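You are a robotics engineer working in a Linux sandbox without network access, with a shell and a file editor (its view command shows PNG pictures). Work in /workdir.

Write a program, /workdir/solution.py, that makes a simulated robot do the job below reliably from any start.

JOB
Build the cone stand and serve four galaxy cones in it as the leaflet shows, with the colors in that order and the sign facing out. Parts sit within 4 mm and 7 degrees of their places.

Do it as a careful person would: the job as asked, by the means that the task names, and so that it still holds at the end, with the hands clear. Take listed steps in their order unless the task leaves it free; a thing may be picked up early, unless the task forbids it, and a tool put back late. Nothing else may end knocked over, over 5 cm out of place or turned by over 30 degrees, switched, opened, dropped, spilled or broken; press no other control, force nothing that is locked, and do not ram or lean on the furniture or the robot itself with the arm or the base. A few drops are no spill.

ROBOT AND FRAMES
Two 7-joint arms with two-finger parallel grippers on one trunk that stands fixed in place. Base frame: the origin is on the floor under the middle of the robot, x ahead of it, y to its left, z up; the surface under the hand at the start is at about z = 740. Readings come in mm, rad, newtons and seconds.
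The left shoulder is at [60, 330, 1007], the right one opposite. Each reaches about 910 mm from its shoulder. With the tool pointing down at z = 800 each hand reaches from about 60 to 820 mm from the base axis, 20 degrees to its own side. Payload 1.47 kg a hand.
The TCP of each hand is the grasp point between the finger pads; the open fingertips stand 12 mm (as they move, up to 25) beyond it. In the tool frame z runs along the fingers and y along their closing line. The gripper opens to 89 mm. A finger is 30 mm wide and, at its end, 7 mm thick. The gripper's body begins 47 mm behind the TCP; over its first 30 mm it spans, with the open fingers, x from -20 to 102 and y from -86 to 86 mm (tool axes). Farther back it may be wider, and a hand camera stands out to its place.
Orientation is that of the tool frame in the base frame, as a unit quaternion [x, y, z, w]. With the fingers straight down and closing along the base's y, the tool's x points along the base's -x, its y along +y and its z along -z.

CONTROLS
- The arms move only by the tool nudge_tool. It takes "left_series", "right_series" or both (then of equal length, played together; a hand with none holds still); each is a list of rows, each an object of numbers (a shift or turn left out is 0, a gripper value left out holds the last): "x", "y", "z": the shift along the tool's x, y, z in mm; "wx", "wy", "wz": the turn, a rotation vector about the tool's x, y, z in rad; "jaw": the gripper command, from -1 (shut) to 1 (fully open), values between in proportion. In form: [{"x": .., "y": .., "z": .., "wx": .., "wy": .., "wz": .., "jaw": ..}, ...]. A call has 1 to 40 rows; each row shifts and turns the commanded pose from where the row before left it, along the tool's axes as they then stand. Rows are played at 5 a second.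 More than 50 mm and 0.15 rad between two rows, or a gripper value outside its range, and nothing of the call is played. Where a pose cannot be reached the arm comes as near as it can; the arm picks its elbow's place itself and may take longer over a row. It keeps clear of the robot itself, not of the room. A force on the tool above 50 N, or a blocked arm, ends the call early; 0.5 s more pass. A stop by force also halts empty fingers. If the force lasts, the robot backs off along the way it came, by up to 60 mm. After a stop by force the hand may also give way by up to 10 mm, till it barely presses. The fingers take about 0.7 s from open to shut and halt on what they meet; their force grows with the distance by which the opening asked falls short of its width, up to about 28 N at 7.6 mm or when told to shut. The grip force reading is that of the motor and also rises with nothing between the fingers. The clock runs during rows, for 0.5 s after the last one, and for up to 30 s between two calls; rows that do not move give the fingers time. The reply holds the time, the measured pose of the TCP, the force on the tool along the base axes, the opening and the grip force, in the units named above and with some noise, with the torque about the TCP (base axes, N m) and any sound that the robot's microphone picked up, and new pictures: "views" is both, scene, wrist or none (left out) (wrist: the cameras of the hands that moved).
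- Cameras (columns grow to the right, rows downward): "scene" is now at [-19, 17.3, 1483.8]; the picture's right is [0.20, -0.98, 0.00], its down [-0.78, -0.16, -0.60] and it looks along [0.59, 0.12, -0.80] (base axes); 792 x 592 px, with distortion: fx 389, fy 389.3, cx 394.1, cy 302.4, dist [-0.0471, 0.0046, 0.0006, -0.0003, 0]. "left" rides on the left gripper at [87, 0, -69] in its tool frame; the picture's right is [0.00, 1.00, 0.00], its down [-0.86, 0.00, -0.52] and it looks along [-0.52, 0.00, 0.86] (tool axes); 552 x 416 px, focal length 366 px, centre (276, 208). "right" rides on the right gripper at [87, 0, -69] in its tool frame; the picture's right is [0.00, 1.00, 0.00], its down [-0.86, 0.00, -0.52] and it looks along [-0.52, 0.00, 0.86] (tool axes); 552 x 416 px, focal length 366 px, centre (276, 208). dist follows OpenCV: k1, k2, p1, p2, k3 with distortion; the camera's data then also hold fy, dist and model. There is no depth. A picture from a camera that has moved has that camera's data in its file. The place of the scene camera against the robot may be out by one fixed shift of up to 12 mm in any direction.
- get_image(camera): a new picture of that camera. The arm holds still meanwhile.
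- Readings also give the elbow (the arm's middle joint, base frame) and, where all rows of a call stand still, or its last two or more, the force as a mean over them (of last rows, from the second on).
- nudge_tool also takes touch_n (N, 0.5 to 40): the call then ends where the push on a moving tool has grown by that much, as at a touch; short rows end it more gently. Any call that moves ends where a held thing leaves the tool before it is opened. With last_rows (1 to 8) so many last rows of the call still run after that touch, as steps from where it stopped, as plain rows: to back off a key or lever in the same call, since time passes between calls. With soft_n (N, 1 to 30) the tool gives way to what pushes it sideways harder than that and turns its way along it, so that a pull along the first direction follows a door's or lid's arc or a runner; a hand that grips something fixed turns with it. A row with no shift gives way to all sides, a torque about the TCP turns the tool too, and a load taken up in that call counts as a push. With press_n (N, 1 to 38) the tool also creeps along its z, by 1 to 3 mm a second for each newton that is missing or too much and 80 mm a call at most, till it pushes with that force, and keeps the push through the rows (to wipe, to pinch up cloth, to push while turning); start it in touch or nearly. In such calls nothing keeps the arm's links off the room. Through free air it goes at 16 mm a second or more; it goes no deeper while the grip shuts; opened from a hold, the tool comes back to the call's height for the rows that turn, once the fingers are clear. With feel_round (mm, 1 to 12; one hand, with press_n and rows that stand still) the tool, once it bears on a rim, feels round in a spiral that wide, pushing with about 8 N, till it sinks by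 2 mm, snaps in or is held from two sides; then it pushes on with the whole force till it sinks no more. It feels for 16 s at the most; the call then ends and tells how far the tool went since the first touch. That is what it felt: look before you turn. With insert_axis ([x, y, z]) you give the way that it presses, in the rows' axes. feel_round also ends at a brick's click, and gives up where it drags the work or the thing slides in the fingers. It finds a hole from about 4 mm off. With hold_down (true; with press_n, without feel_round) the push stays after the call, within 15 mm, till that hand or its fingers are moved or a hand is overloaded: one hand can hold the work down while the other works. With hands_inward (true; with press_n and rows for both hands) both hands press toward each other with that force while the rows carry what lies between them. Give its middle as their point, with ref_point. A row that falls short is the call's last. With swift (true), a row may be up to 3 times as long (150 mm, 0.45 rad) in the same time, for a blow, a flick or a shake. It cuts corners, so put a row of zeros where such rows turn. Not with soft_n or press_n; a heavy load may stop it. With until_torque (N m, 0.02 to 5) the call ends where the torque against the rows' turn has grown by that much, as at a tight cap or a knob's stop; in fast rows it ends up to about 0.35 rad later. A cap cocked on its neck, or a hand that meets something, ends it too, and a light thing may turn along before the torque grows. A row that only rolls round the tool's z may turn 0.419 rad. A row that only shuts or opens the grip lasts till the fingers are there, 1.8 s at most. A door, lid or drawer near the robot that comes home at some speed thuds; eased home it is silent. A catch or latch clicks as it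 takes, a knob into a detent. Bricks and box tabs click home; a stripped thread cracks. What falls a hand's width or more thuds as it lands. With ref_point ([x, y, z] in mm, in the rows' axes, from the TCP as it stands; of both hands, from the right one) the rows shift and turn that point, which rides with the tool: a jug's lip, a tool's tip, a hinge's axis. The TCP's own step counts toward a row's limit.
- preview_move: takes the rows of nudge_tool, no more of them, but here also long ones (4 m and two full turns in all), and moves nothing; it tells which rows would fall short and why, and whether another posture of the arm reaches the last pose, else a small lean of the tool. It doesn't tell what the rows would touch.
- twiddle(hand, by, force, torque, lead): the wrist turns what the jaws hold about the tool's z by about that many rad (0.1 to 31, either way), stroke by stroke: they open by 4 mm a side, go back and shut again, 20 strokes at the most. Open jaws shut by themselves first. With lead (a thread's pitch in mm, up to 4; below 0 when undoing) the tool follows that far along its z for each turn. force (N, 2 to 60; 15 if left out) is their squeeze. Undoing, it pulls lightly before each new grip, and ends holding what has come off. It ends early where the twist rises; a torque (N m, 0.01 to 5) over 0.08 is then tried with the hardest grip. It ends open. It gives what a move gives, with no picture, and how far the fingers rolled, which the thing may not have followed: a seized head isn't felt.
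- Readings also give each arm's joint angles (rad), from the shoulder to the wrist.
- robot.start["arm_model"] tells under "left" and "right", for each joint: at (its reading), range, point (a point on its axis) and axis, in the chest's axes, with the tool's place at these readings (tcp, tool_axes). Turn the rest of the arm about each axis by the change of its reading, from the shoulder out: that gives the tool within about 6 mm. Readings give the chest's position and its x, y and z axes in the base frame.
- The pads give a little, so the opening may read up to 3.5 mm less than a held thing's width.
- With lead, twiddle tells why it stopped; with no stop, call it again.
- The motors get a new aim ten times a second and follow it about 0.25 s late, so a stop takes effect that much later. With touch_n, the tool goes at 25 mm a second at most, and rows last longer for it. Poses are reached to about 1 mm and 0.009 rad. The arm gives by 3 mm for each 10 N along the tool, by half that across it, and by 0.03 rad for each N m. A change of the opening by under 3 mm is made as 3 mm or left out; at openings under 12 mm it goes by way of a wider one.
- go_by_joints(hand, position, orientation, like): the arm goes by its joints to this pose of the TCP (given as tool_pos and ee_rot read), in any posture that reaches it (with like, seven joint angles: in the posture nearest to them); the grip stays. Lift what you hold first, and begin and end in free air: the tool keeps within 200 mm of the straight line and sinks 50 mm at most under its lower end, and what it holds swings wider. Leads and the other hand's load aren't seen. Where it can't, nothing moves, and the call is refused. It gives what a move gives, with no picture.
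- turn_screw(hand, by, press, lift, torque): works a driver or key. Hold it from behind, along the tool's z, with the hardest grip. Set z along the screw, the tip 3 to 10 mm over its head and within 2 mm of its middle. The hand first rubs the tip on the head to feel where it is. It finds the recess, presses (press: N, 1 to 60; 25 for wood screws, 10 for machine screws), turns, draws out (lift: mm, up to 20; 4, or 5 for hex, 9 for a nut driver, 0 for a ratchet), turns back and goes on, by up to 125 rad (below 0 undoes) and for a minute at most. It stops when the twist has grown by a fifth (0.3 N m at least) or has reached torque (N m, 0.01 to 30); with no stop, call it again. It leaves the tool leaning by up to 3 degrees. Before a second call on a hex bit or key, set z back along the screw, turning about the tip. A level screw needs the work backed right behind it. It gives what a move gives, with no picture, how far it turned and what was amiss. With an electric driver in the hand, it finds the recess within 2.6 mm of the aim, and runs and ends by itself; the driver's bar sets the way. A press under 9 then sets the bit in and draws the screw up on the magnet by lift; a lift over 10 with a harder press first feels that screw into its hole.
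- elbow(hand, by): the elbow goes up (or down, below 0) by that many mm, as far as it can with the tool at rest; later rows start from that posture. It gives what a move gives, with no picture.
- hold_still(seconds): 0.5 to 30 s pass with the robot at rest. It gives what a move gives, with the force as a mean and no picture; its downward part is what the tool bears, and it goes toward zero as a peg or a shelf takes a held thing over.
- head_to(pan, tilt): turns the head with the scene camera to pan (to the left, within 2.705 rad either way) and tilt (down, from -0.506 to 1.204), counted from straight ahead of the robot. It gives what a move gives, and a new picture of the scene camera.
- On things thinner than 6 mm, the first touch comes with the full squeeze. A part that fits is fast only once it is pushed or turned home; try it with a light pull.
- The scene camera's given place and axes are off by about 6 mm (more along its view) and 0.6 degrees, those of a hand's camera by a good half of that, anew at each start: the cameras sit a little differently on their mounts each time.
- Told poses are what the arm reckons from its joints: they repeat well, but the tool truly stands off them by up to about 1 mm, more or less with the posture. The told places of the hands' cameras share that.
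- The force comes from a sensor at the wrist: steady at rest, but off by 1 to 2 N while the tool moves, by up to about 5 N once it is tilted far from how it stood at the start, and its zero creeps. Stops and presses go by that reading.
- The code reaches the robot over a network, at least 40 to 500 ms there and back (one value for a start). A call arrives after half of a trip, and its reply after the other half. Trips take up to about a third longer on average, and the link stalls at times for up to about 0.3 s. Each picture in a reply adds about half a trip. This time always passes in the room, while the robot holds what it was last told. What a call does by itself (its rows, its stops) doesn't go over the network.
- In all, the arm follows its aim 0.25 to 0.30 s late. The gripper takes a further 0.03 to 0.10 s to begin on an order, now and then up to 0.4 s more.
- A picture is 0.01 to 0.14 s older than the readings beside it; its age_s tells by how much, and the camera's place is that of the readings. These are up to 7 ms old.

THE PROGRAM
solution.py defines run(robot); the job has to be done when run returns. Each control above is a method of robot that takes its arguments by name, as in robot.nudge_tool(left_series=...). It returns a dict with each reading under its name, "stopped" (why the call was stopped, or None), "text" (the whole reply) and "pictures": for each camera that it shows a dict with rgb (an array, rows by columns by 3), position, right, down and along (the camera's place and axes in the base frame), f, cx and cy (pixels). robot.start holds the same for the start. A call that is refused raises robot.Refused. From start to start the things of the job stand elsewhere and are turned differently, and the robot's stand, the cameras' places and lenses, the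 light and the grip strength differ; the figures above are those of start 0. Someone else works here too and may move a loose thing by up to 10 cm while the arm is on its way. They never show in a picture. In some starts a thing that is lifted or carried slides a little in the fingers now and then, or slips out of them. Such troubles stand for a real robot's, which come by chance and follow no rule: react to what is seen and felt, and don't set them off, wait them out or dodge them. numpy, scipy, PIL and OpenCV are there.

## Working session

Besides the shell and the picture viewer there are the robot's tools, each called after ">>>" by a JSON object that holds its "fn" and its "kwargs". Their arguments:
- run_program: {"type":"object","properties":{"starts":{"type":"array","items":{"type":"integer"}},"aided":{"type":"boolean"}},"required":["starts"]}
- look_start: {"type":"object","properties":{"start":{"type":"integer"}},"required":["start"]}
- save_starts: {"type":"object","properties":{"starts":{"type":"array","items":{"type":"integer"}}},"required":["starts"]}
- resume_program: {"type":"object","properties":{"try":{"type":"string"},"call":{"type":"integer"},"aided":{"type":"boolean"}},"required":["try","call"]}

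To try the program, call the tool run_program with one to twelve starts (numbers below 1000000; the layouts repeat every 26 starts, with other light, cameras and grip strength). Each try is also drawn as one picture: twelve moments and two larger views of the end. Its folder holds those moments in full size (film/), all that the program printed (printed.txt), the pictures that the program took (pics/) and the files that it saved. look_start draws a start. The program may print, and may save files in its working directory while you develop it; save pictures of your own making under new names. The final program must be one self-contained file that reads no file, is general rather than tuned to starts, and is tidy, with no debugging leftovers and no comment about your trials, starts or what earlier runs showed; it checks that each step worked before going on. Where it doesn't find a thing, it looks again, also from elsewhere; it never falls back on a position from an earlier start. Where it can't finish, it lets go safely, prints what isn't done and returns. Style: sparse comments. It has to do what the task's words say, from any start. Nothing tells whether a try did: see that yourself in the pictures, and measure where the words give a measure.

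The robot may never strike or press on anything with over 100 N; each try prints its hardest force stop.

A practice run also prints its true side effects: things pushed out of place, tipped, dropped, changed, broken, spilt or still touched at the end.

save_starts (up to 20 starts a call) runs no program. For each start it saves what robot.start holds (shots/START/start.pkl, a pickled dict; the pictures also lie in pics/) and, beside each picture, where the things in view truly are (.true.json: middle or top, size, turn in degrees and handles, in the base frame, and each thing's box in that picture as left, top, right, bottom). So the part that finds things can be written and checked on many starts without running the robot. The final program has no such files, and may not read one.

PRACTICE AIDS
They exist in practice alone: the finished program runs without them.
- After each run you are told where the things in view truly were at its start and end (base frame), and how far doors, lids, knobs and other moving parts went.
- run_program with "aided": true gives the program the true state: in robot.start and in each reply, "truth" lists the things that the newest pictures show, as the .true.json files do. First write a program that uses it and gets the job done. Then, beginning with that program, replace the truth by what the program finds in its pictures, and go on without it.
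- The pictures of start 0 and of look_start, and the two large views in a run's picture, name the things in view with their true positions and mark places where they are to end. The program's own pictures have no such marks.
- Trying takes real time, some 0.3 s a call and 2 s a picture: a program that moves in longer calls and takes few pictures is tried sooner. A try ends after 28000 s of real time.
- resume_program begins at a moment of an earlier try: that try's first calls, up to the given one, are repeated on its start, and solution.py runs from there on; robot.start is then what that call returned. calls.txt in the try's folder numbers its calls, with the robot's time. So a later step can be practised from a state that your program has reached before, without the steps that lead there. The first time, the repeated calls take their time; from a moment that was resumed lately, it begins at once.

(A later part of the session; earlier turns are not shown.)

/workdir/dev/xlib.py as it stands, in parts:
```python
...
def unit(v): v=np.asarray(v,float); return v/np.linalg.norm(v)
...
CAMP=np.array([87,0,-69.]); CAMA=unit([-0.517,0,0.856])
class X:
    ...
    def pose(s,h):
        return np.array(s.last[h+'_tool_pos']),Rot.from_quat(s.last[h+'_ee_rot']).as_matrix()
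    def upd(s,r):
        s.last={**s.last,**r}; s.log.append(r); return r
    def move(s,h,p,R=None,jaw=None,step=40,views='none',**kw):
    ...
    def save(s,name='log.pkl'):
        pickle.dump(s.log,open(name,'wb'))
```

View /workdir/view/e0.png

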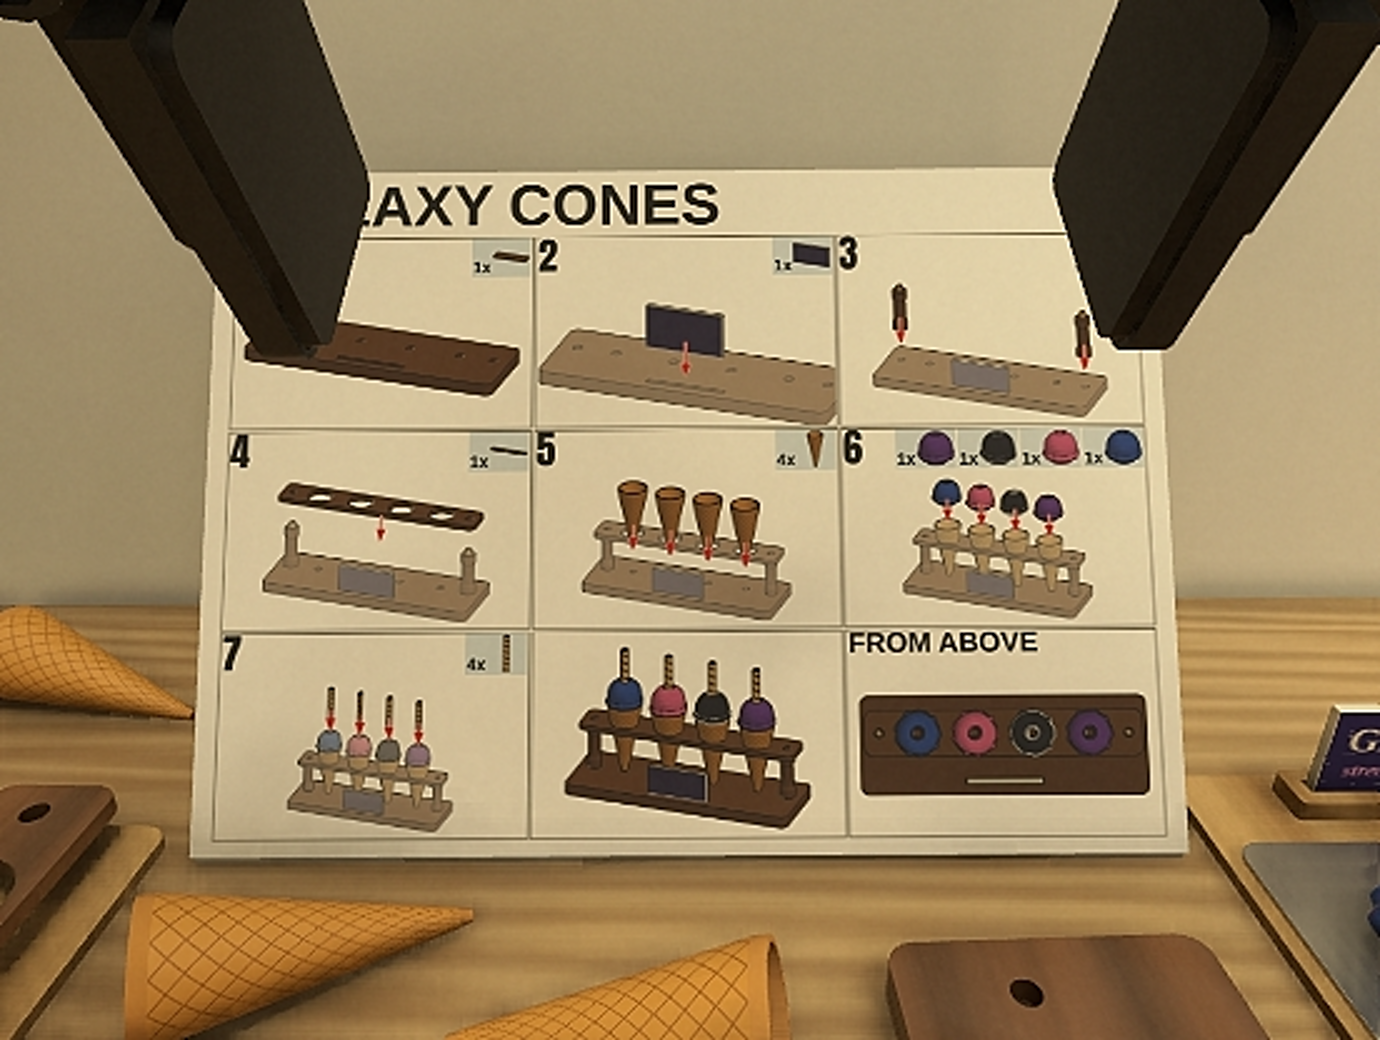

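View /workdir/view/e3.png

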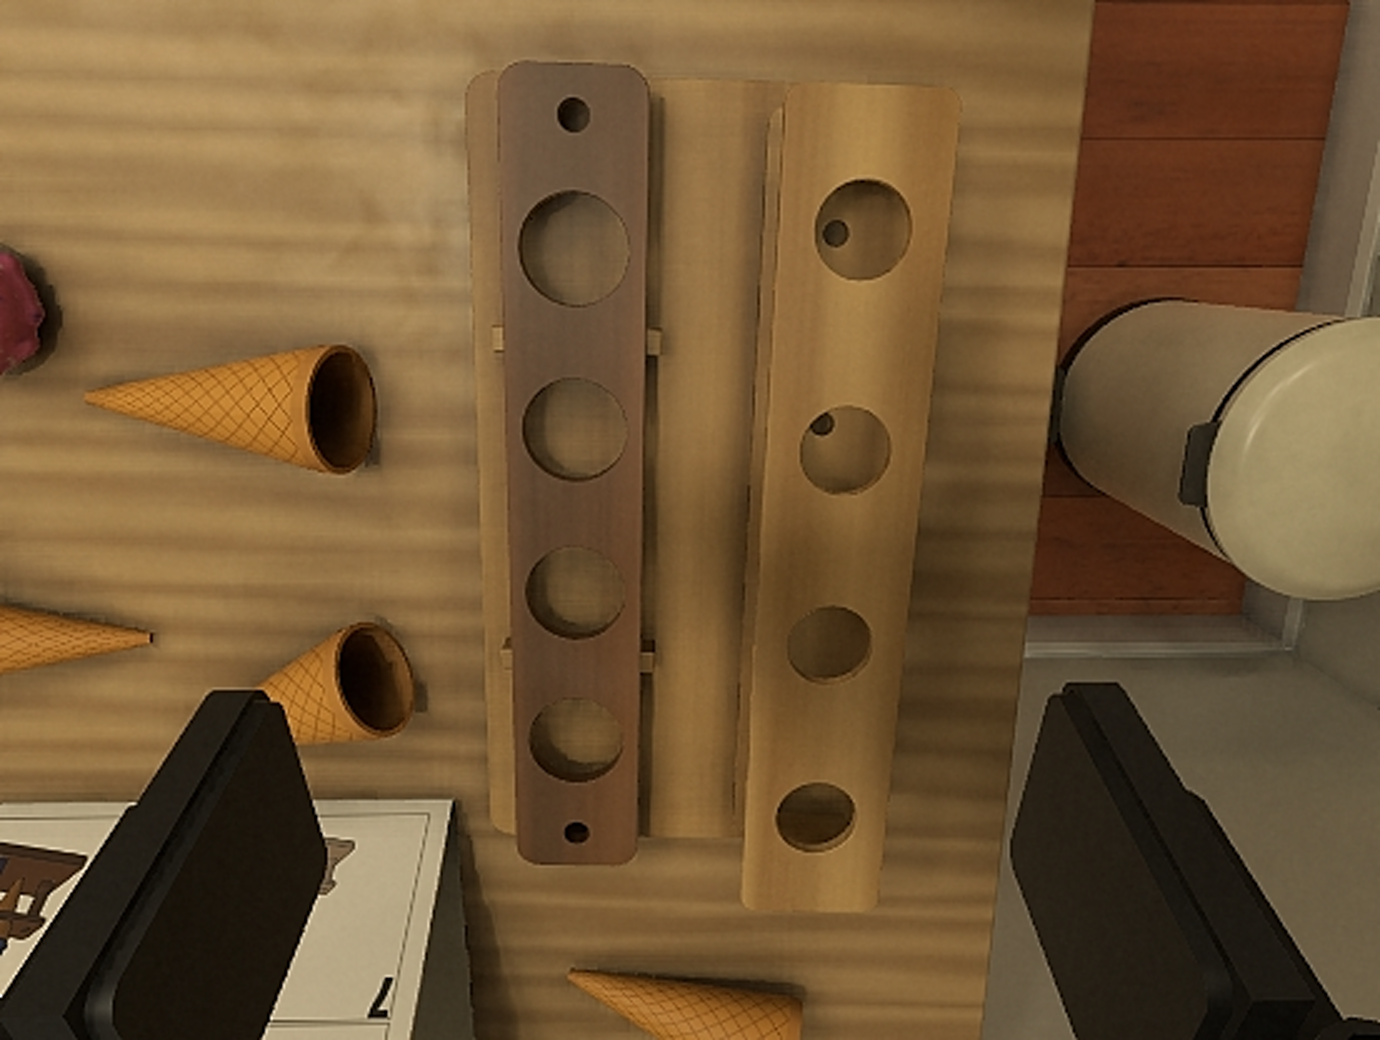

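View /workdir/view/e4.png

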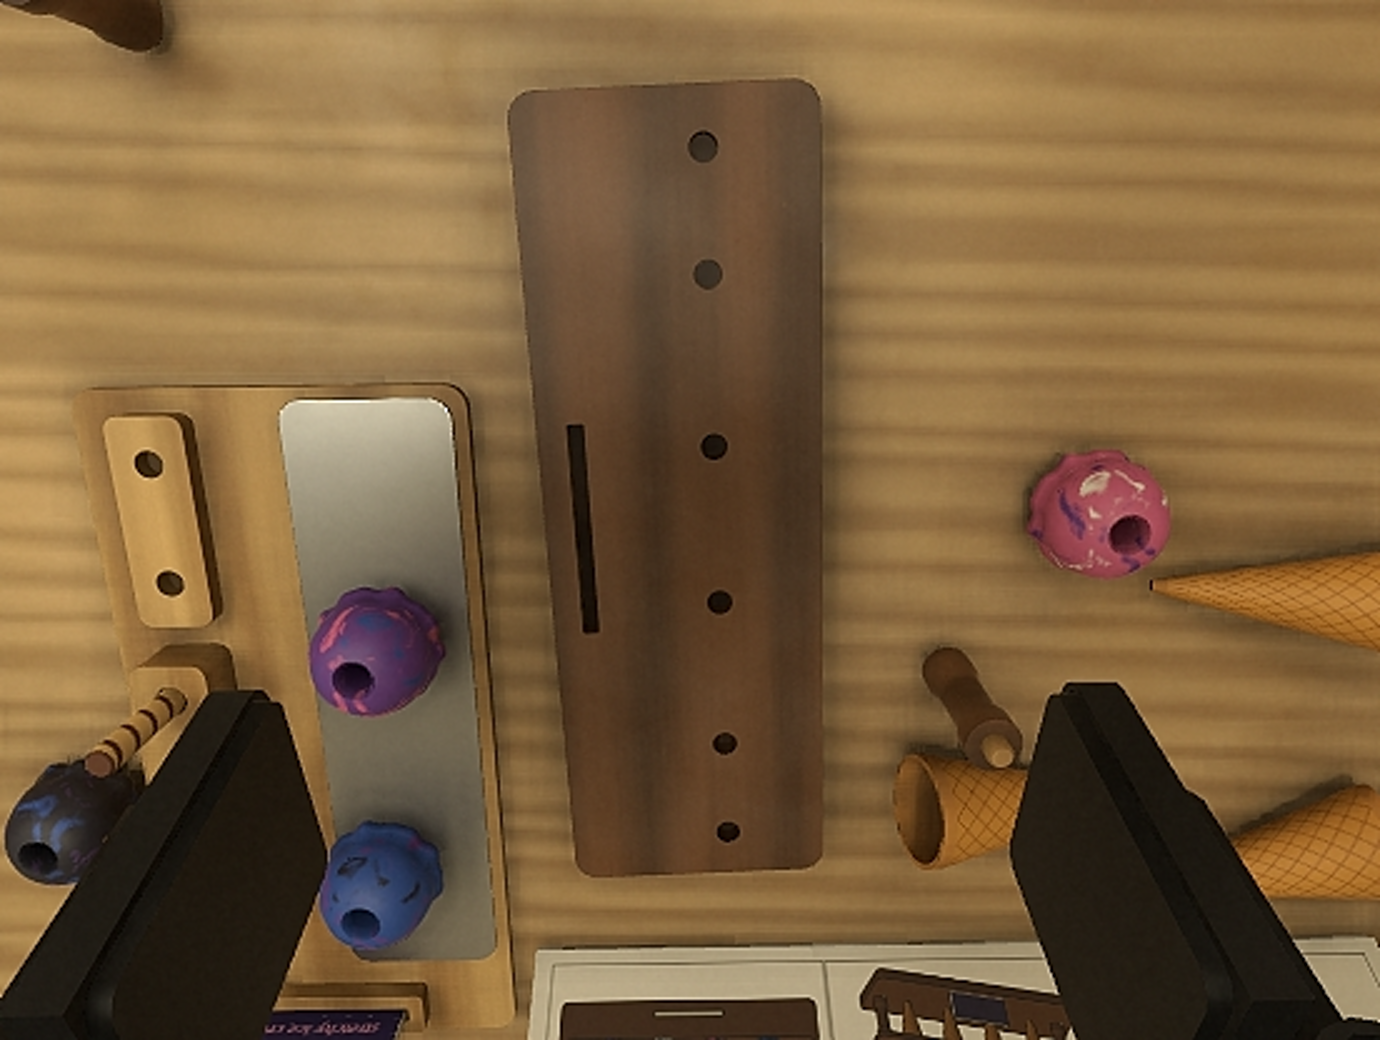

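View /workdir/view/e5.png

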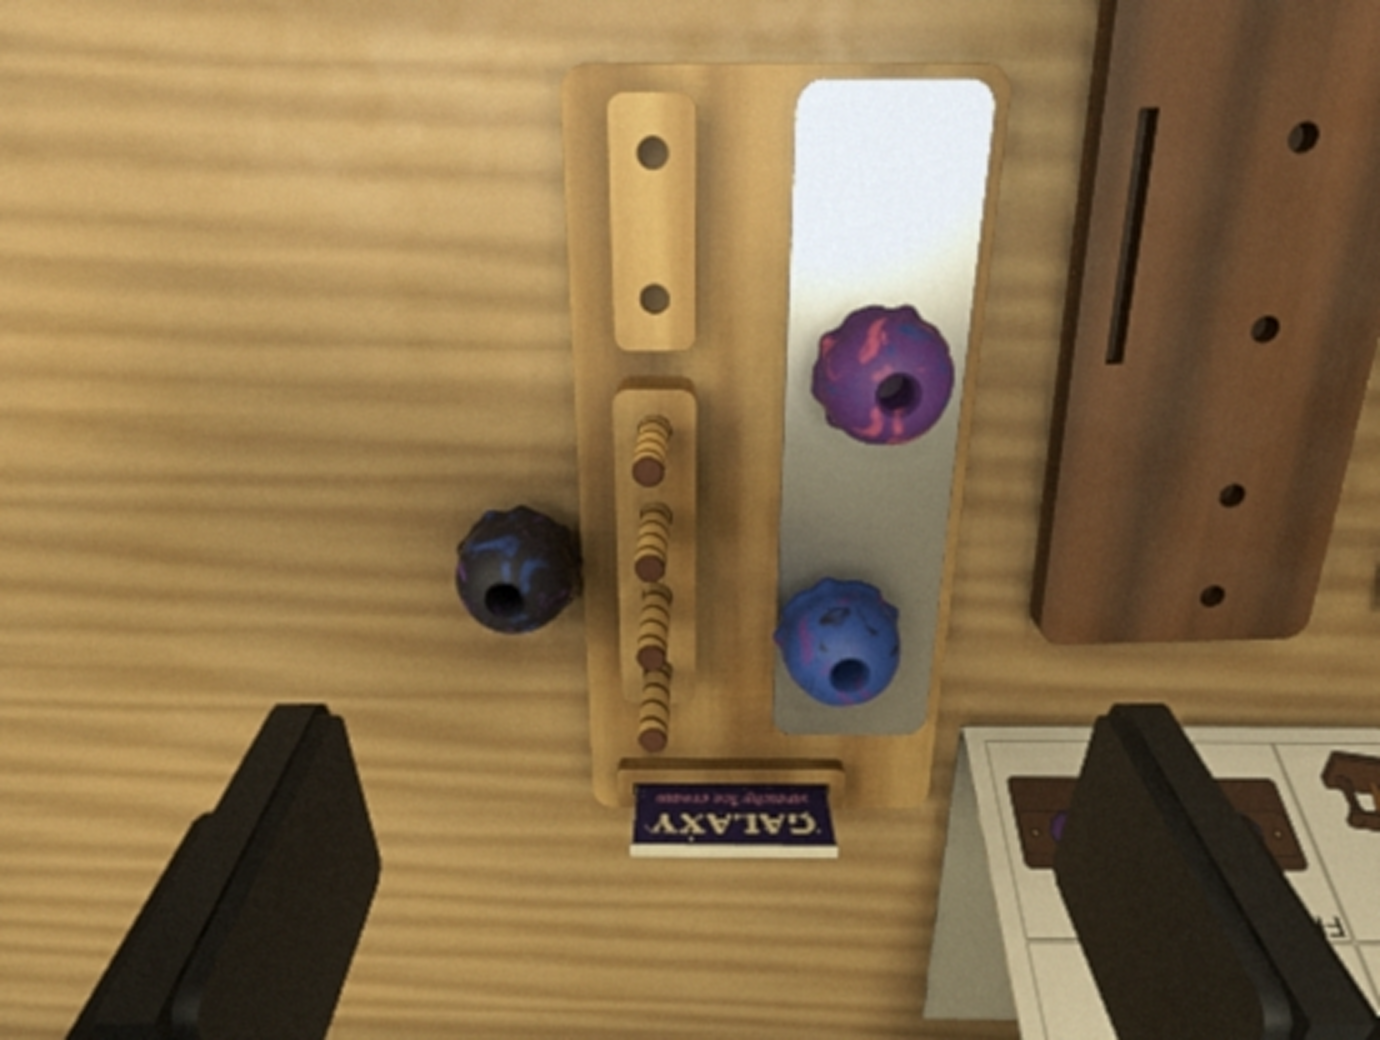

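View /workdir/runs/004_start1/film.png

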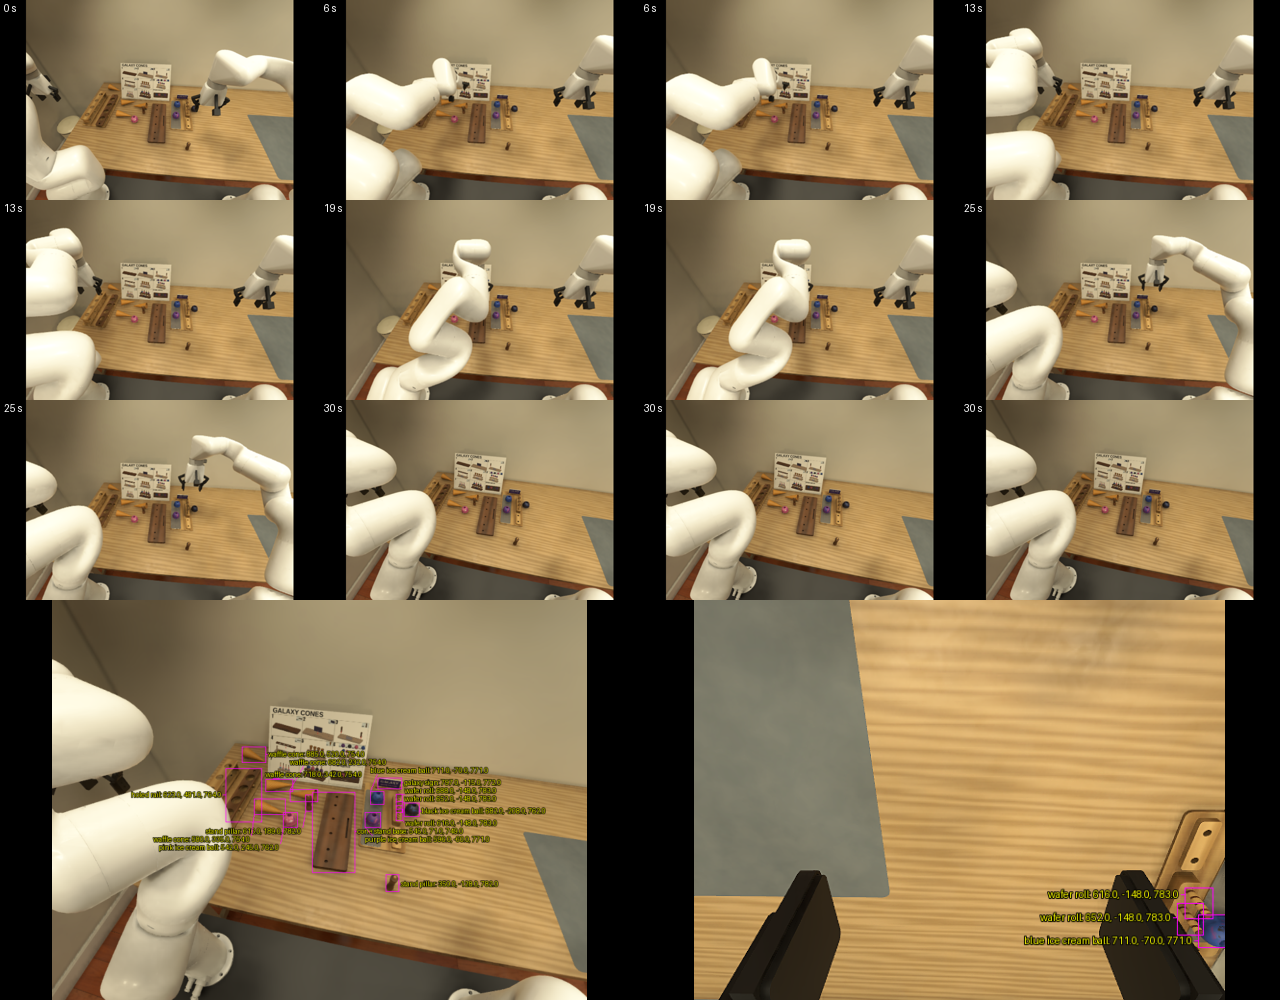

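```bash
cd /workdir; pip list 2>/dev/null | head -40; which gcc g++ cc
cat >> dev/xlib.py <<'E'
class Kin:
    def __init__(s,start,h):
        m=start['arm_model'][h]; C=np.array(start['chest axes'],float).T; c=np.array(start['chest position'],float)
        s.q0=np.array(m['at']); s.lim=np.array(m['range']); s.P=np.array(m['point'])@C.T+c
        s.A=np.array([unit(a) for a in m['axis']])@C.T; s.tcp=C@np.array(m['tcp'])+c
        s.R0=Rot.from_matrix(C@np.array(m['tool_axes']).T).as_matrix()
        s.K=np.array([np.cross(np.eye(3),a) for a in s.A]); s.K2=s.K@s.K
    def fk(s,q):
        q=np.atleast_2d(q); d=q-s.q0; N=len(q)
        R=np.tile(np.eye(3),(N,1,1)); t=np.zeros((N,3)); P=np.zeros((N,7,3)); A=P.copy()
        for j in range(7):
            P[:,j]=R@s.P[j]+t; A[:,j]=R@s.A[j]
            R=R@(np.eye(3)+np.sin(d[:,j])[:,None,None]*s.K[j]+(1-np.cos(d[:,j]))[:,None,None]*s.K2[j])
            t=P[:,j]-R@s.P[j]
        return R@s.tcp+t,R@s.R0,P,A
    def ik(s,p,R,q,it=80):
        q=np.array(q,float)[None]
        for i in range(it):
            p1,R1,P,A=s.fk(q)
            e=np.r_[p-p1[0],200*Rot.from_matrix(R@R1[0].T).as_rotvec()]
            J=np.r_[np.cross(A[0],p1[0]-P[0]).T,200*A[0].T]
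            e=e*min(1,80/max(np.linalg.norm(e),1e-9))
            dn=np.zeros(7); dn[2]=-0.2*q[0,2]*(i<it-10)
            q=np.clip(q+dn+J.T@np.linalg.solve(J@J.T+100*np.eye(6),e-J@dn),s.lim[:,0]+.03,s.lim[:,1]-.03)
        return q[0],np.linalg.norm(e)
    def solve(s,p,R):
        best=None
        sg=s.A[0,2]; az=np.arctan2(p[1]-s.P[0,1],p[0]-s.P[0,0])
        for q7 in (0,-2,2):
            q,e=s.ik(np.array(p,float),R,[sg*az,0,0,1.5,0,1.4,q7])
            c=e*10+np.abs(q[[2,4,6]]).sum()
            if best is None or c<best[0]: best=(c,q,e)
        return best[1:]
def tool(az,tilt,roll=0):
    return (Rot.from_euler('z',az,degrees=True)*Rot.from_euler('y',-tilt,degrees=True)*Rot.from_euler('x',180,degrees=True)*Rot.from_euler('z',roll,degrees=True)).as_matrix()
def go(s,h,p,R):
    k=Kin(s.r.start,h); q,e=k.solve(p,R)
    try:
        r=s.upd(s.r.go_by_joints(hand=h,position=[float(v) for v in p],orientation=Rot.from_matrix(R).as_quat().tolist(),like=q.tolist()))
        p1,R1=s.pose(h)
        print('go',h,np.round(p),'ikerr',round(e,2),q.round(2),np.round(r[h+'_joint angles'],2),'err',(p1-p).round(1),'fk',(k.fk(r[h+'_joint angles'])[0][0]-p1).round(1),r['stopped'],r['clock'])
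        return True
    except s.r.Refused as ex:
        print('refused',h,p,e,q.round(2),ex); return False
X.go=go
def view(s,h,target,az,ctilt,dist,roll=0,lin=False):
    R=tool(az,ctilt+31.1,roll); p=np.array(target)-R@CAMA*dist-R@CAMP
    if lin: s.move(h,p,R)
    elif not s.go(h,p,R): return
    s.upd(s.r.hold_still(seconds=0.5))
    return s.upd(s.r.get_image(camera=h))
X.view=view
E
python3 - <<'E'
import sys; sys.path.insert(0,'dev')
from xlib import *
d=pickle.load(open('shots/1/start.pkl','rb'))
L=pickle.load(open('runs/004_start1/log.pkl','rb'))
for h in ['left','right']:
    k=Kin(d,h)
    p,R,P,A=k.fk(np.zeros(7)); print(h,p.round(1),R.round(2),P.round(1),A.round(2))
    for r in L[::3]:
        p,R,P,A=k.fk(r[h+'_joint angles']); print((p[0]-r[h+'_tool_pos']).round(1),end=' ')
    print(k.solve([500,0,900],tool(0,0)))
E
```

```text
left [[ -41.   329.9 1889.4]] [[[-1.  0.  0.]
  [-0. -1.  0.]
  [ 0.  0.  1.]]] [[[  59.9  329.9 1007.1]
  [  59.9  329.9 1007.1]
  [  59.9  329.9 1300.1]
  [ 112.4  329.9 1300.1]
  [  34.9  330.  1642.7]
  [  34.9  330.  1642.7]
  [ -41.   329.9 1739.6]]] [[[ 0.  0. -1.]
  [-0.  1.  0.]
  [ 0. -0. -1.]
  [-0.  1. -0.]
  [ 0. -0. -1.]
  [-0.  1. -0.]
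  [-0. -0. -1.]]]
[-0.6  0.5  0.1] which: no gcc in (/usr/local/sbin:/usr/local/bin:/usr/sbin:/usr/bin:/sbin:/bin)
which: no g++ in (/usr/local/sbin:/usr/local/bin:/usr/sbin:/usr/bin:/sbin:/bin)
which: no cc in (/usr/local/sbin:/usr/local/bin:/usr/sbin:/usr/bin:/sbin:/bin)
Traceback (most recent call last):
  File "<stdin>", line 9, in <module>
KeyError: 'left_joint angles'
```

>>> {"fn": "save_starts", "kwargs": {"starts": [26,27,43,52,69,1057]}}

```text
shots/26: start.pkl, pics/000_scene.true.json, pics/000_right.true.json, pics/000_left.true.json
shots/27: start.pkl, pics/000_scene.true.json, pics/000_right.true.json, pics/000_left.true.json
shots/43: start.pkl, pics/000_scene.true.json, pics/000_right.true.json, pics/000_left.true.json
shots/52: start.pkl, pics/000_scene.true.json, pics/000_right.true.json, pics/000_left.true.json
shots/69: start.pkl, pics/000_scene.true.json, pics/000_right.true.json, pics/000_left.true.json
shots/1057: start.pkl, pics/000_scene.true.json, pics/000_right.true.json, pics/000_left.true.json
```

```bash
cd /workdir; python3 - <<'E'
import sys; sys.path.insert(0,'dev')
from xlib import *
d=pickle.load(open('shots/1/start.pkl','rb'))
L=pickle.load(open('runs/004_start1/log.pkl','rb'))
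print(L[3].keys(), L[3]['text'])
for h in ['left','right']:
    k=Kin(d,h)
    for r in L:
        if h+'_tool_pos' not in r: continue
        p,R,P,A=k.fk(r[h+'_joint angles']); print((p[0]-r[h+'_tool_pos']).round(1),end=' ')
    print(k.solve([500,0,900],tool(0,0)))
for s in [0,26,52,1,27,17,43,69,1057]:
    T=json.load(open(f'shots/{s}/pics/000_scene.true.json'))['things']
    d=pickle.load(open(f'shots/{s}/start.pkl','rb'))
    print(s,[(t['name'][:4],t['centre'][:2],t['yaw']) for t in T[:7]],d['left_tool_pos'],d['pictures']['left']['f'],d['pictures']['scene']['f'],d['pictures']['scene']['position'])
E
cat dev/xlib.py > solution.py; cat >> solution.py <<'E'
def run(robot):
    x=X(robot)
    x.go('left',[400,450,1100],tool(20,0))
    x.go('right',[400,-300,1100],tool(0,0))
    x.view('right',[488,-23,751],30,-25,170)
    x.view('right',[488,-23,751],90,0,150)
    x.view('right',[464,154,785],60,45,150)
    x.view('right',[613,-22,767],20,20,170)
    x.view('right',[700,-157,790],80,45,200)
    x.view('right',[835,-116,772],10,20,220)
    x.view('right',[700,-130,760],10,0,330)
    x.view('right',[591,206,758],50,0,300)
    x.go('right',[400,-300,1100],tool(0,0))
    x.view('left',[345,349,760],0,-20,190)
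    x.view('left',[650,500,790],0,0,330)
    x.view('left',[650,520,790],-30,30,300)
    x.view('left',[850,560,760],15,20,300)
    x.go('left',[400,450,1100],tool(20,0))
    x.go('left',[450,100,1000],tool(0,0))
    x.view('right',[450,100,1080],90,50,330)
    x.go('left',[450,100,1000],tool(0,0,90))
    x.upd(robot.get_image(camera='right'))
    x.upd(robot.nudge_tool(left_series=[{'jaw':-0.5}]*5,views='wrist'))
    x.upd(robot.get_image(camera='right'))
    x.save()
E
```

```text
dict_keys(['stopped', 'text', 'taken', 'truth', 'pictures']) taken
[-0.6  0.5  0.1] [-0.3  0.4 -0.2] [-0.1  0.1  0.5] [0.  1.3 0.5] [-0.3 -0.6 -0.2] [-0.1 -0.   0.2] [-0.1  0.6  0. ] [-0.4  0.2  0.3] [-0.5  0.1  0.6] [-0.4  0.3  0.8] [-0.1 -0.2  0.5] [-0.2 -0.4  0.1] (array([ 6.43489866e-01,  3.28970764e-01, -1.06168333e-05,  1.81508572e+00,
        8.25767290e-05,  9.97506791e-01,  6.43069238e-01]), np.float64(4.61024769292702e-13))
[ 0.2 -0.2  0.1] [0.2 0.1 0.8] [-0.3 -0.   0.1] [-0.3  0.1  0. ] [-0.2  0.2  0. ] [ 0.2 -0.3  0.4] [-0.2  0.4  0.1] [0.3 0.4 0.6] [0.3 0.4 0.7] [ 0.4 -0.   0.5] [0.1 0.1 0.1] [0.4 0.4 0.5] (array([ 6.43357126e-01,  3.28161052e-01, -1.08491146e-05,  1.81612122e+00,
       -2.98839136e-05,  9.97381492e-01,  6.43767007e-01]), np.float64(2.5713964040029737e-13))
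0 [('cone', [510.0, 30.0], 19.0), ('gala', [797.0, -215.0], -90.0), ('stan', [591.0, -194.0], 63.0), ('stan', [399.0, -235.0], 17.0), ('hole', [624.0, 402.0], -3.0), ('waff', [474.0, 281.0], -79.0), ('blue', [505.0, -295.0], -135.0)] [458.6, 63.3, 994.4] 365.8 389.0 [ -19.    17.3 1483.8]
26 [('cone', [510.0, 30.0], 19.0), ('gala', [797.0, -215.0], -90.0), ('stan', [591.0, -194.0], 63.0), ('stan', [399.0, -235.0], 17.0), ('hole', [624.0, 402.0], -3.0), ('waff', [474.0, 281.0], -79.0), ('blue', [505.0, -295.0], -135.0)] [389.8, 43.7, 1063.0] 365.8 392.3 [ -18.8   17.8 1484.2]
52 [('cone', [510.0, 30.0], 19.0), ('gala', [797.0, -215.0], -90.0), ('stan', [591.0, -194.0], 63.0), ('stan', [399.0, -235.0], 17.0), ('hole', [625.0, 402.0], -3.0), ('waff', [475.0, 281.0], -79.0), ('blue', [505.0, -295.0], -135.0)] [386.7, 60.2, 1079.2] 365.8 447.1 [ -19.4   17.6 1483.5]
1 [('cone', [545.0, 71.0], 2.0), ('gala', [797.0, -115.0], -90.0), ('stan', [616.0, 189.0], -87.0), ('stan', [350.0, -128.0], -39.0), ('hole', [623.0, 481.0], -2.0), ('waff', [580.0, 335.0], 179.0), ('blue', [711.0, -70.0], 153.0)] [444.1, 675.2, 1031.0] 365.8 366.7 [  -8.9    7.9 1495.5]
27 [('cone', [545.0, 71.0], 2.0), ('gala', [797.0, -115.0], -90.0), ('stan', [616.0, 189.0], -87.0), ('stan', [350.0, -128.0], -39.0), ('hole', [623.0, 481.0], -2.0), ('waff', [580.0, 335.0], 179.0), ('blue', [711.0, -70.0], 153.0)] [440.9, 141.1, 1058.0] 365.8 366.7 [ -16.8   11.4 1485.2]
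17 [('cone', [591.0, 206.0], -86.0), ('gala', [835.0, -116.0], -87.0), ('stan', [464.0, 154.0], -39.0), ('stan', [488.0, -23.0], -108.0), ('hole', [651.0, 471.0], 0.0), ('waff', [605.0, 634.0], 91.0), ('blue', [613.0, -22.0], 107.0)] [425.7, 180.6, 1040.7] 365.8 428.7 [ -20.9   19.6 1482.3]
43 [('cone', [591.0, 206.0], -86.0), ('gala', [835.0, -116.0], -87.0), ('stan', [464.0, 154.0], -39.0), ('stan', [488.0, -23.0], -108.0), ('hole', [651.0, 471.0], 0.0), ('waff', [605.0, 634.0], 91.0), ('blue', [613.0, -22.0], 107.0)] [409.3, 216.3, 1090.0] 365.8 342.2 [ -18.3    7.6 1482.9]
69 [('cone', [591.0, 206.0], -86.0), ('gala', [835.0, -116.0], -87.0), ('stan', [464.0, 154.0], -39.0), ('stan', [488.0, -23.0], -108.0), ('hole', [651.0, 471.0], 0.0), ('waff', [605.0, 634.0], 91.0), ('blue', [613.0, -22.0], 107.0)] [364.1, 142.9, 1079.3] 365.8 364.2 [ -22.3   18.4 1480.4]
1057 [('cone', [591.0, 206.0], -86.0), ('gala', [835.0, -116.0], -87.0), ('stan', [464.0, 154.0], -39.0), ('stan', [488.0, -23.0], -108.0), ('hole', [651.0, 471.0], 0.0), ('waff', [605.0, 634.0], 91.0), ('blue', [613.0, -22.0], 107.0)] [422.8, 188.8, 1054.3] 365.8 389.0 [ -18.5   13.  1483.6]
```

>>> {"fn": "run_program", "kwargs": {"starts": [17], "aided": true}}

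```text
start 17: the program ran to its end; ended at 69 s after 48 calls; force stops 1, the hardest at 50 N; side effects: none; picture: runs/006_start17/film.png
truly, at the start (base frame, mm): cone stand base middle [591.0, 206.0, 749.0], turned -86.0 degrees; galaxy sign middle [835.0, -116.0, 772.0], turned -87.0 degrees; stand pillar middle [464.0, 154.0, 782.0], turned -39.0 degrees; stand pillar middle [488.0, -23.0, 751.0], turned -108.0 degrees; holed rail middle [651.0, 471.0, 764.0], turned 0.0 degrees; waffle cone middle [605.0, 634.0, 754.0], turned 91.0 degrees; blue ice cream ball middle [613.0, -22.0, 767.0], turned 107.0 degrees; wafer roll middle [656.0, -158.0, 783.0], turned -87.0 degrees; waffle cone middle [345.0, 349.0, 754.0], turned 17.0 degrees; pink ice cream ball middle [427.0, -208.0, 762.0], turned -59.0 degrees; wafer roll middle [692.0, -156.0, 783.0], turned -87.0 degrees; waffle cone middle [875.0, 642.0, 754.0], turned 36.0 degrees; black ice cream ball middle [461.0, -69.0, 762.0], turned 147.0 degrees; wafer roll middle [728.0, -155.0, 783.0], turned -87.0 degrees; waffle cone middle [889.0, 482.0, 754.0], turned -57.0 degrees; purple ice cream ball middle [461.0, 64.0, 762.0], turned -149.0 degrees
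truly, at the end (base frame, mm): cone stand base middle [591.0, 206.0, 749.0], turned -86.0 degrees; galaxy sign middle [891.0, -134.0, 772.0], turned -79.0 degrees; stand pillar middle [464.0, 154.0, 782.0], turned -39.0 degrees; stand pillar middle [495.0, -7.0, 751.0], turned 73.0 degrees; holed rail middle [651.0, 471.0, 764.0], turned 0.0 degrees; waffle cone middle [605.0, 634.0, 754.0], turned 91.0 degrees; blue ice cream ball middle [618.0, -39.0, 762.0], turned 115.0 degrees; wafer roll middle [720.0, -204.0, 784.0], turned -64.0 degrees; waffle cone middle [345.0, 349.0, 754.0], turned 17.0 degrees; pink ice cream ball middle [427.0, -208.0, 762.0], turned -59.0 degrees; wafer roll middle [752.0, -194.0, 783.0], turned -78.0 degrees; waffle cone middle [875.0, 642.0, 754.0], turned 36.0 degrees; black ice cream ball middle [505.0, -80.0, 762.0], turned 107.0 degrees; wafer roll middle [788.0, -187.0, 783.0], turned -77.0 degrees; waffle cone middle [889.0, 482.0, 754.0], turned -57.0 degrees; purple ice cream ball middle [461.0, 64.0, 762.0], turned -149.0 degrees
 after the stop); the commanded pose is now the measured one 16.9
go right [558. -42. 816.] ikerr 0.0 [ 0.67  0.54 -0.    2.39  0.39 -0.69 -0.1 ] [ 0.67  0.54 -0.01  2.39  0.39 -0.69 -0.1 ] err [ 0.3 -0.7  0.1] fk [ 0.3  0.1 -0.3] None 20.4
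go right [ 683. -251.  830.] ikerr 0.0 [-0.25  0.91  0.    1.5   1.35  1.44 -2.4 ] [-0.27  0.9   0.04  1.5   1.33  1.42 -2.4 ] err [-0.4  0.3  0.6] fk [ 0.4  0.8 -0.1] None 25.0
go right [ 760. -129.  868.] ikerr 0.0 [ 0.47  0.71 -0.16  1.82  0.27 -0.27 -0.07] [ 0.48  0.71 -0.16  1.82  0.32 -0.26 -0.11] err [ 0.1 -0.6  0.3] fk [0.5 0.7 0.2] None 30.2
go right [ 662. -137.  986.] ikerr 0.0 [ 0.32  0.21 -0.    1.94 -0.17  0.46  0.28] [ 0.32  0.21  0.    1.95 -0.17  0.45  0.27] err [-0.1 -0.6 -0.3] fk [ 0.8 -0.4  0.1] None 33.0
go right [566. 176. 954.] ikerr 0.0 [ 0.78  0.51  0.    1.6   0.1   0.49 -0.17] [ 0.75  0.52  0.03  1.59  0.08  0.5  -0.16] err [0.7 0.4 0.4] fk [0.3 0.3 0.4] None 35.5
go right [ 400 -300 1100] ikerr 0.0 [ 0.09 -0.46  0.    2.1   0.    1.5   0.09] [ 0.09 -0.45  0.    2.09  0.    1.5   0.09] err [0.3 0.8 0.2] fk [ 0.6 -0.1  0.2] None 39.4
go left [338. 349. 854.] ikerr 0.0 [-0.07 -0.67 -0.    3.03  0.02  0.59 -0.09] [-0.08 -0.66  0.    3.02  0.03  0.59 -0.1 ] err [ 0.1 -0.1 -0.3] fk [0.7 0.6 0.5] None 41.4
go left [ 611.  500. 1016.] ikerr 0.0 [-0.33  0.01  0.    2.09  0.33  0.55 -0.57] [-0.28  0.02 -0.06  2.08  0.33  0.56 -0.57] err [0.7 1.  0.1] fk [ 0.1 -0.2  0.2] None 44.5
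go left [536. 586. 940.] ikerr 0.0 [-0.82  0.2  -0.    2.14  1.33  1.07 -2.22] [-0.77  0.2  -0.06  2.14  1.33  1.08 -2.22] err [-0.2  0.2 -0.3] fk [-0.1  1.1 -0. ] None 48.5
go left [750. 533. 931.] ikerr 0.0 [-0.35  0.54  0.07  1.88 -0.   -0.17 -0.04] [-0.34  0.54  0.08  1.88  0.07 -0.17 -0.11] err [-0.   0.3 -0.1] fk [0.2 0.4 0.2] None 53.0
go left [ 400  450 1100] ikerr 0.0 [-0.34 -0.39  0.    2.04  0.    1.49  0.01] [-0.35 -0.39  0.01  2.05  0.    1.48  0.  ] err [-0.4 -0.3  0. ] fk [ 0.4  0.  -0.6] None 56.9
go left [ 450  100 1000] ikerr 0.0 [ 0.53 -0.08  0.    2.03  0.    1.19  0.53] [ 0.49 -0.08  0.04  2.03 -0.    1.19  0.54] err [-0.3  0.2 -0.1] fk [-0.   0.4 -0.2] None 59.5
go right [ 450.  -98. 1196.] ikerr 0.0 [-0.02 -0.28 -0.    2.2   1.42  1.54 -1.92] [-0.01 -0.27 -0.01  2.19  1.41  1.54 -1.92] err [ 0.7  0.7 -0.5] fk [ 0.8 -0.4 -0.1] None 62.7
go left [ 450  100 1000] ikerr 0.0 [ 0.53 -0.08 -0.    2.03  0.    1.19 -1.04] [ 0.52 -0.08  0.01  2.03  0.    1.19 -1.03] err [-0.3 -0.3  0.3] fk [0.4 0.1 0.1] None 67.3
```

```bash
cd /workdir; head -8 runs/006_start17/printed.txt | cut -c1-330; cat > dev/sheet.py <<'E'
import pickle,cv2,numpy as np,sys
def pics(run):
    L=pickle.load(open(run+'/log.pkl','rb'))
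    return [p for r in L for c,p in r.get('pictures',{}).items()]
def sheet(ims,name,cols=3,sc=1.0,labels=None):
    ims=[cv2.resize(im[...,::-1],(int(552*sc),int(416*sc)),interpolation=cv2.INTER_CUBIC) for im in ims]
    for i,im in enumerate(ims): cv2.putText(im,str(labels[i] if labels else i),(5,22),0,0.7,(0,255,255),2)
    while len(ims)%cols: ims.append(ims[0]*0)
    cv2.imwrite(name,np.vstack([np.hstack(ims[i:i+cols]) for i in range(0,len(ims),cols)]))
if __name__=='__main__':
    P=pics(sys.argv[1]); idx=[int(a) for a in sys.argv[3:]] or range(len(P))
    sheet([P[i]['rgb'] for i in idx],sys.argv[2],labels=list(idx)); print(len(P))
E
python3 dev/sheet.py runs/006_start17 view/a.png 0 1 2 3 4 5 6 7;python3 dev/sheet.py runs/006_start17 view/b.png 8 9 10 11 12 13 14 15
```

```text
go left [ 400  450 1100] ikerr 0.0 [-0.34 -0.39  0.    2.04  0.    1.49  0.01] [-0.33 -0.39 -0.01  2.05 -0.    1.49  0.01] err [0.  0.4 0.1] fk [-0.6  0.9  0. ] None 3.9
go right [ 400 -300 1100] ikerr 0.0 [ 0.09 -0.46  0.    2.1   0.    1.5   0.09] [ 0.09 -0.46 -0.    2.09 -0.    1.5   0.09] err [ 0.3 -0.4  0. ] fk [ 0.5 -0.2  0.7] None 7.6
go right [482. -27. 827.] ikerr 0.0 [ 0.63  0.29 -0.    2.14 -0.02  0.61  0.12] [ 0.6   0.29  0.02  2.13 -0.03  0.61  0.13] err [-0.5 -0.2 -0.3] fk [-0.1  0.5 -0.1] None 9.4
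go right [488. -62. 797.] ikerr 0.0 [ 0.44  0.32  0.    2.24  1.02  0.58 -2.01] [ 0.42  0.32  0.02  2.24  1.01  0.57 -2.  ] err [-0.1 -0.   0. ] fk [0.5 0.5 0.2] None 13.8
go right [434. 102. 790.] ikerr 0.0 [ 0.72  0.99 -0.    2.24 -0.33 -1.41 -0.03] [ 0.58  0.44 -0.01  2.22  0.69  0.15 -1.4 ] err [ 101.5 -157.   -14.6] fk [-0.3  0.1 -1.1] stopped (right hand): the force on the tool passed its limit at 50 N (the readings are from after the stop); the commanded pose is now the measured one 16.9
go right [558. -42. 816.] ikerr 0.0 [ 0.67  0.54 -0.    2.39  0.39 -0.69 -0.1 ] [ 0.67  0.54 -0.01  2.39  0.39 -0.69 -0.1 ] err [ 0.3 -0.7  0.1] fk [ 0.3  0.1 -0.3] None 20.4
go right [ 683. -251.  830.] ikerr 0.0 [-0.25  0.91  0.    1.5   1.35  1.44 -2.4 ] [-0.27  0.9   0.04  1.5   1.33  1.42 -2.4 ] err [-0.4  0.3  0.6] fk [ 0.4  0.8 -0.1] None 25.0
go right [ 760. -129.  868.] ikerr 0.0 [ 0.47  0.71 -0.16  1.82  0.27 -0.27 -0.07] [ 0.48  0.71 -0.16  1.82  0.32 -0.26 -0.11] err [ 0.1 -0.6  0.3] fk [0.5 0.7 0.2] None 30.2
16
16
```

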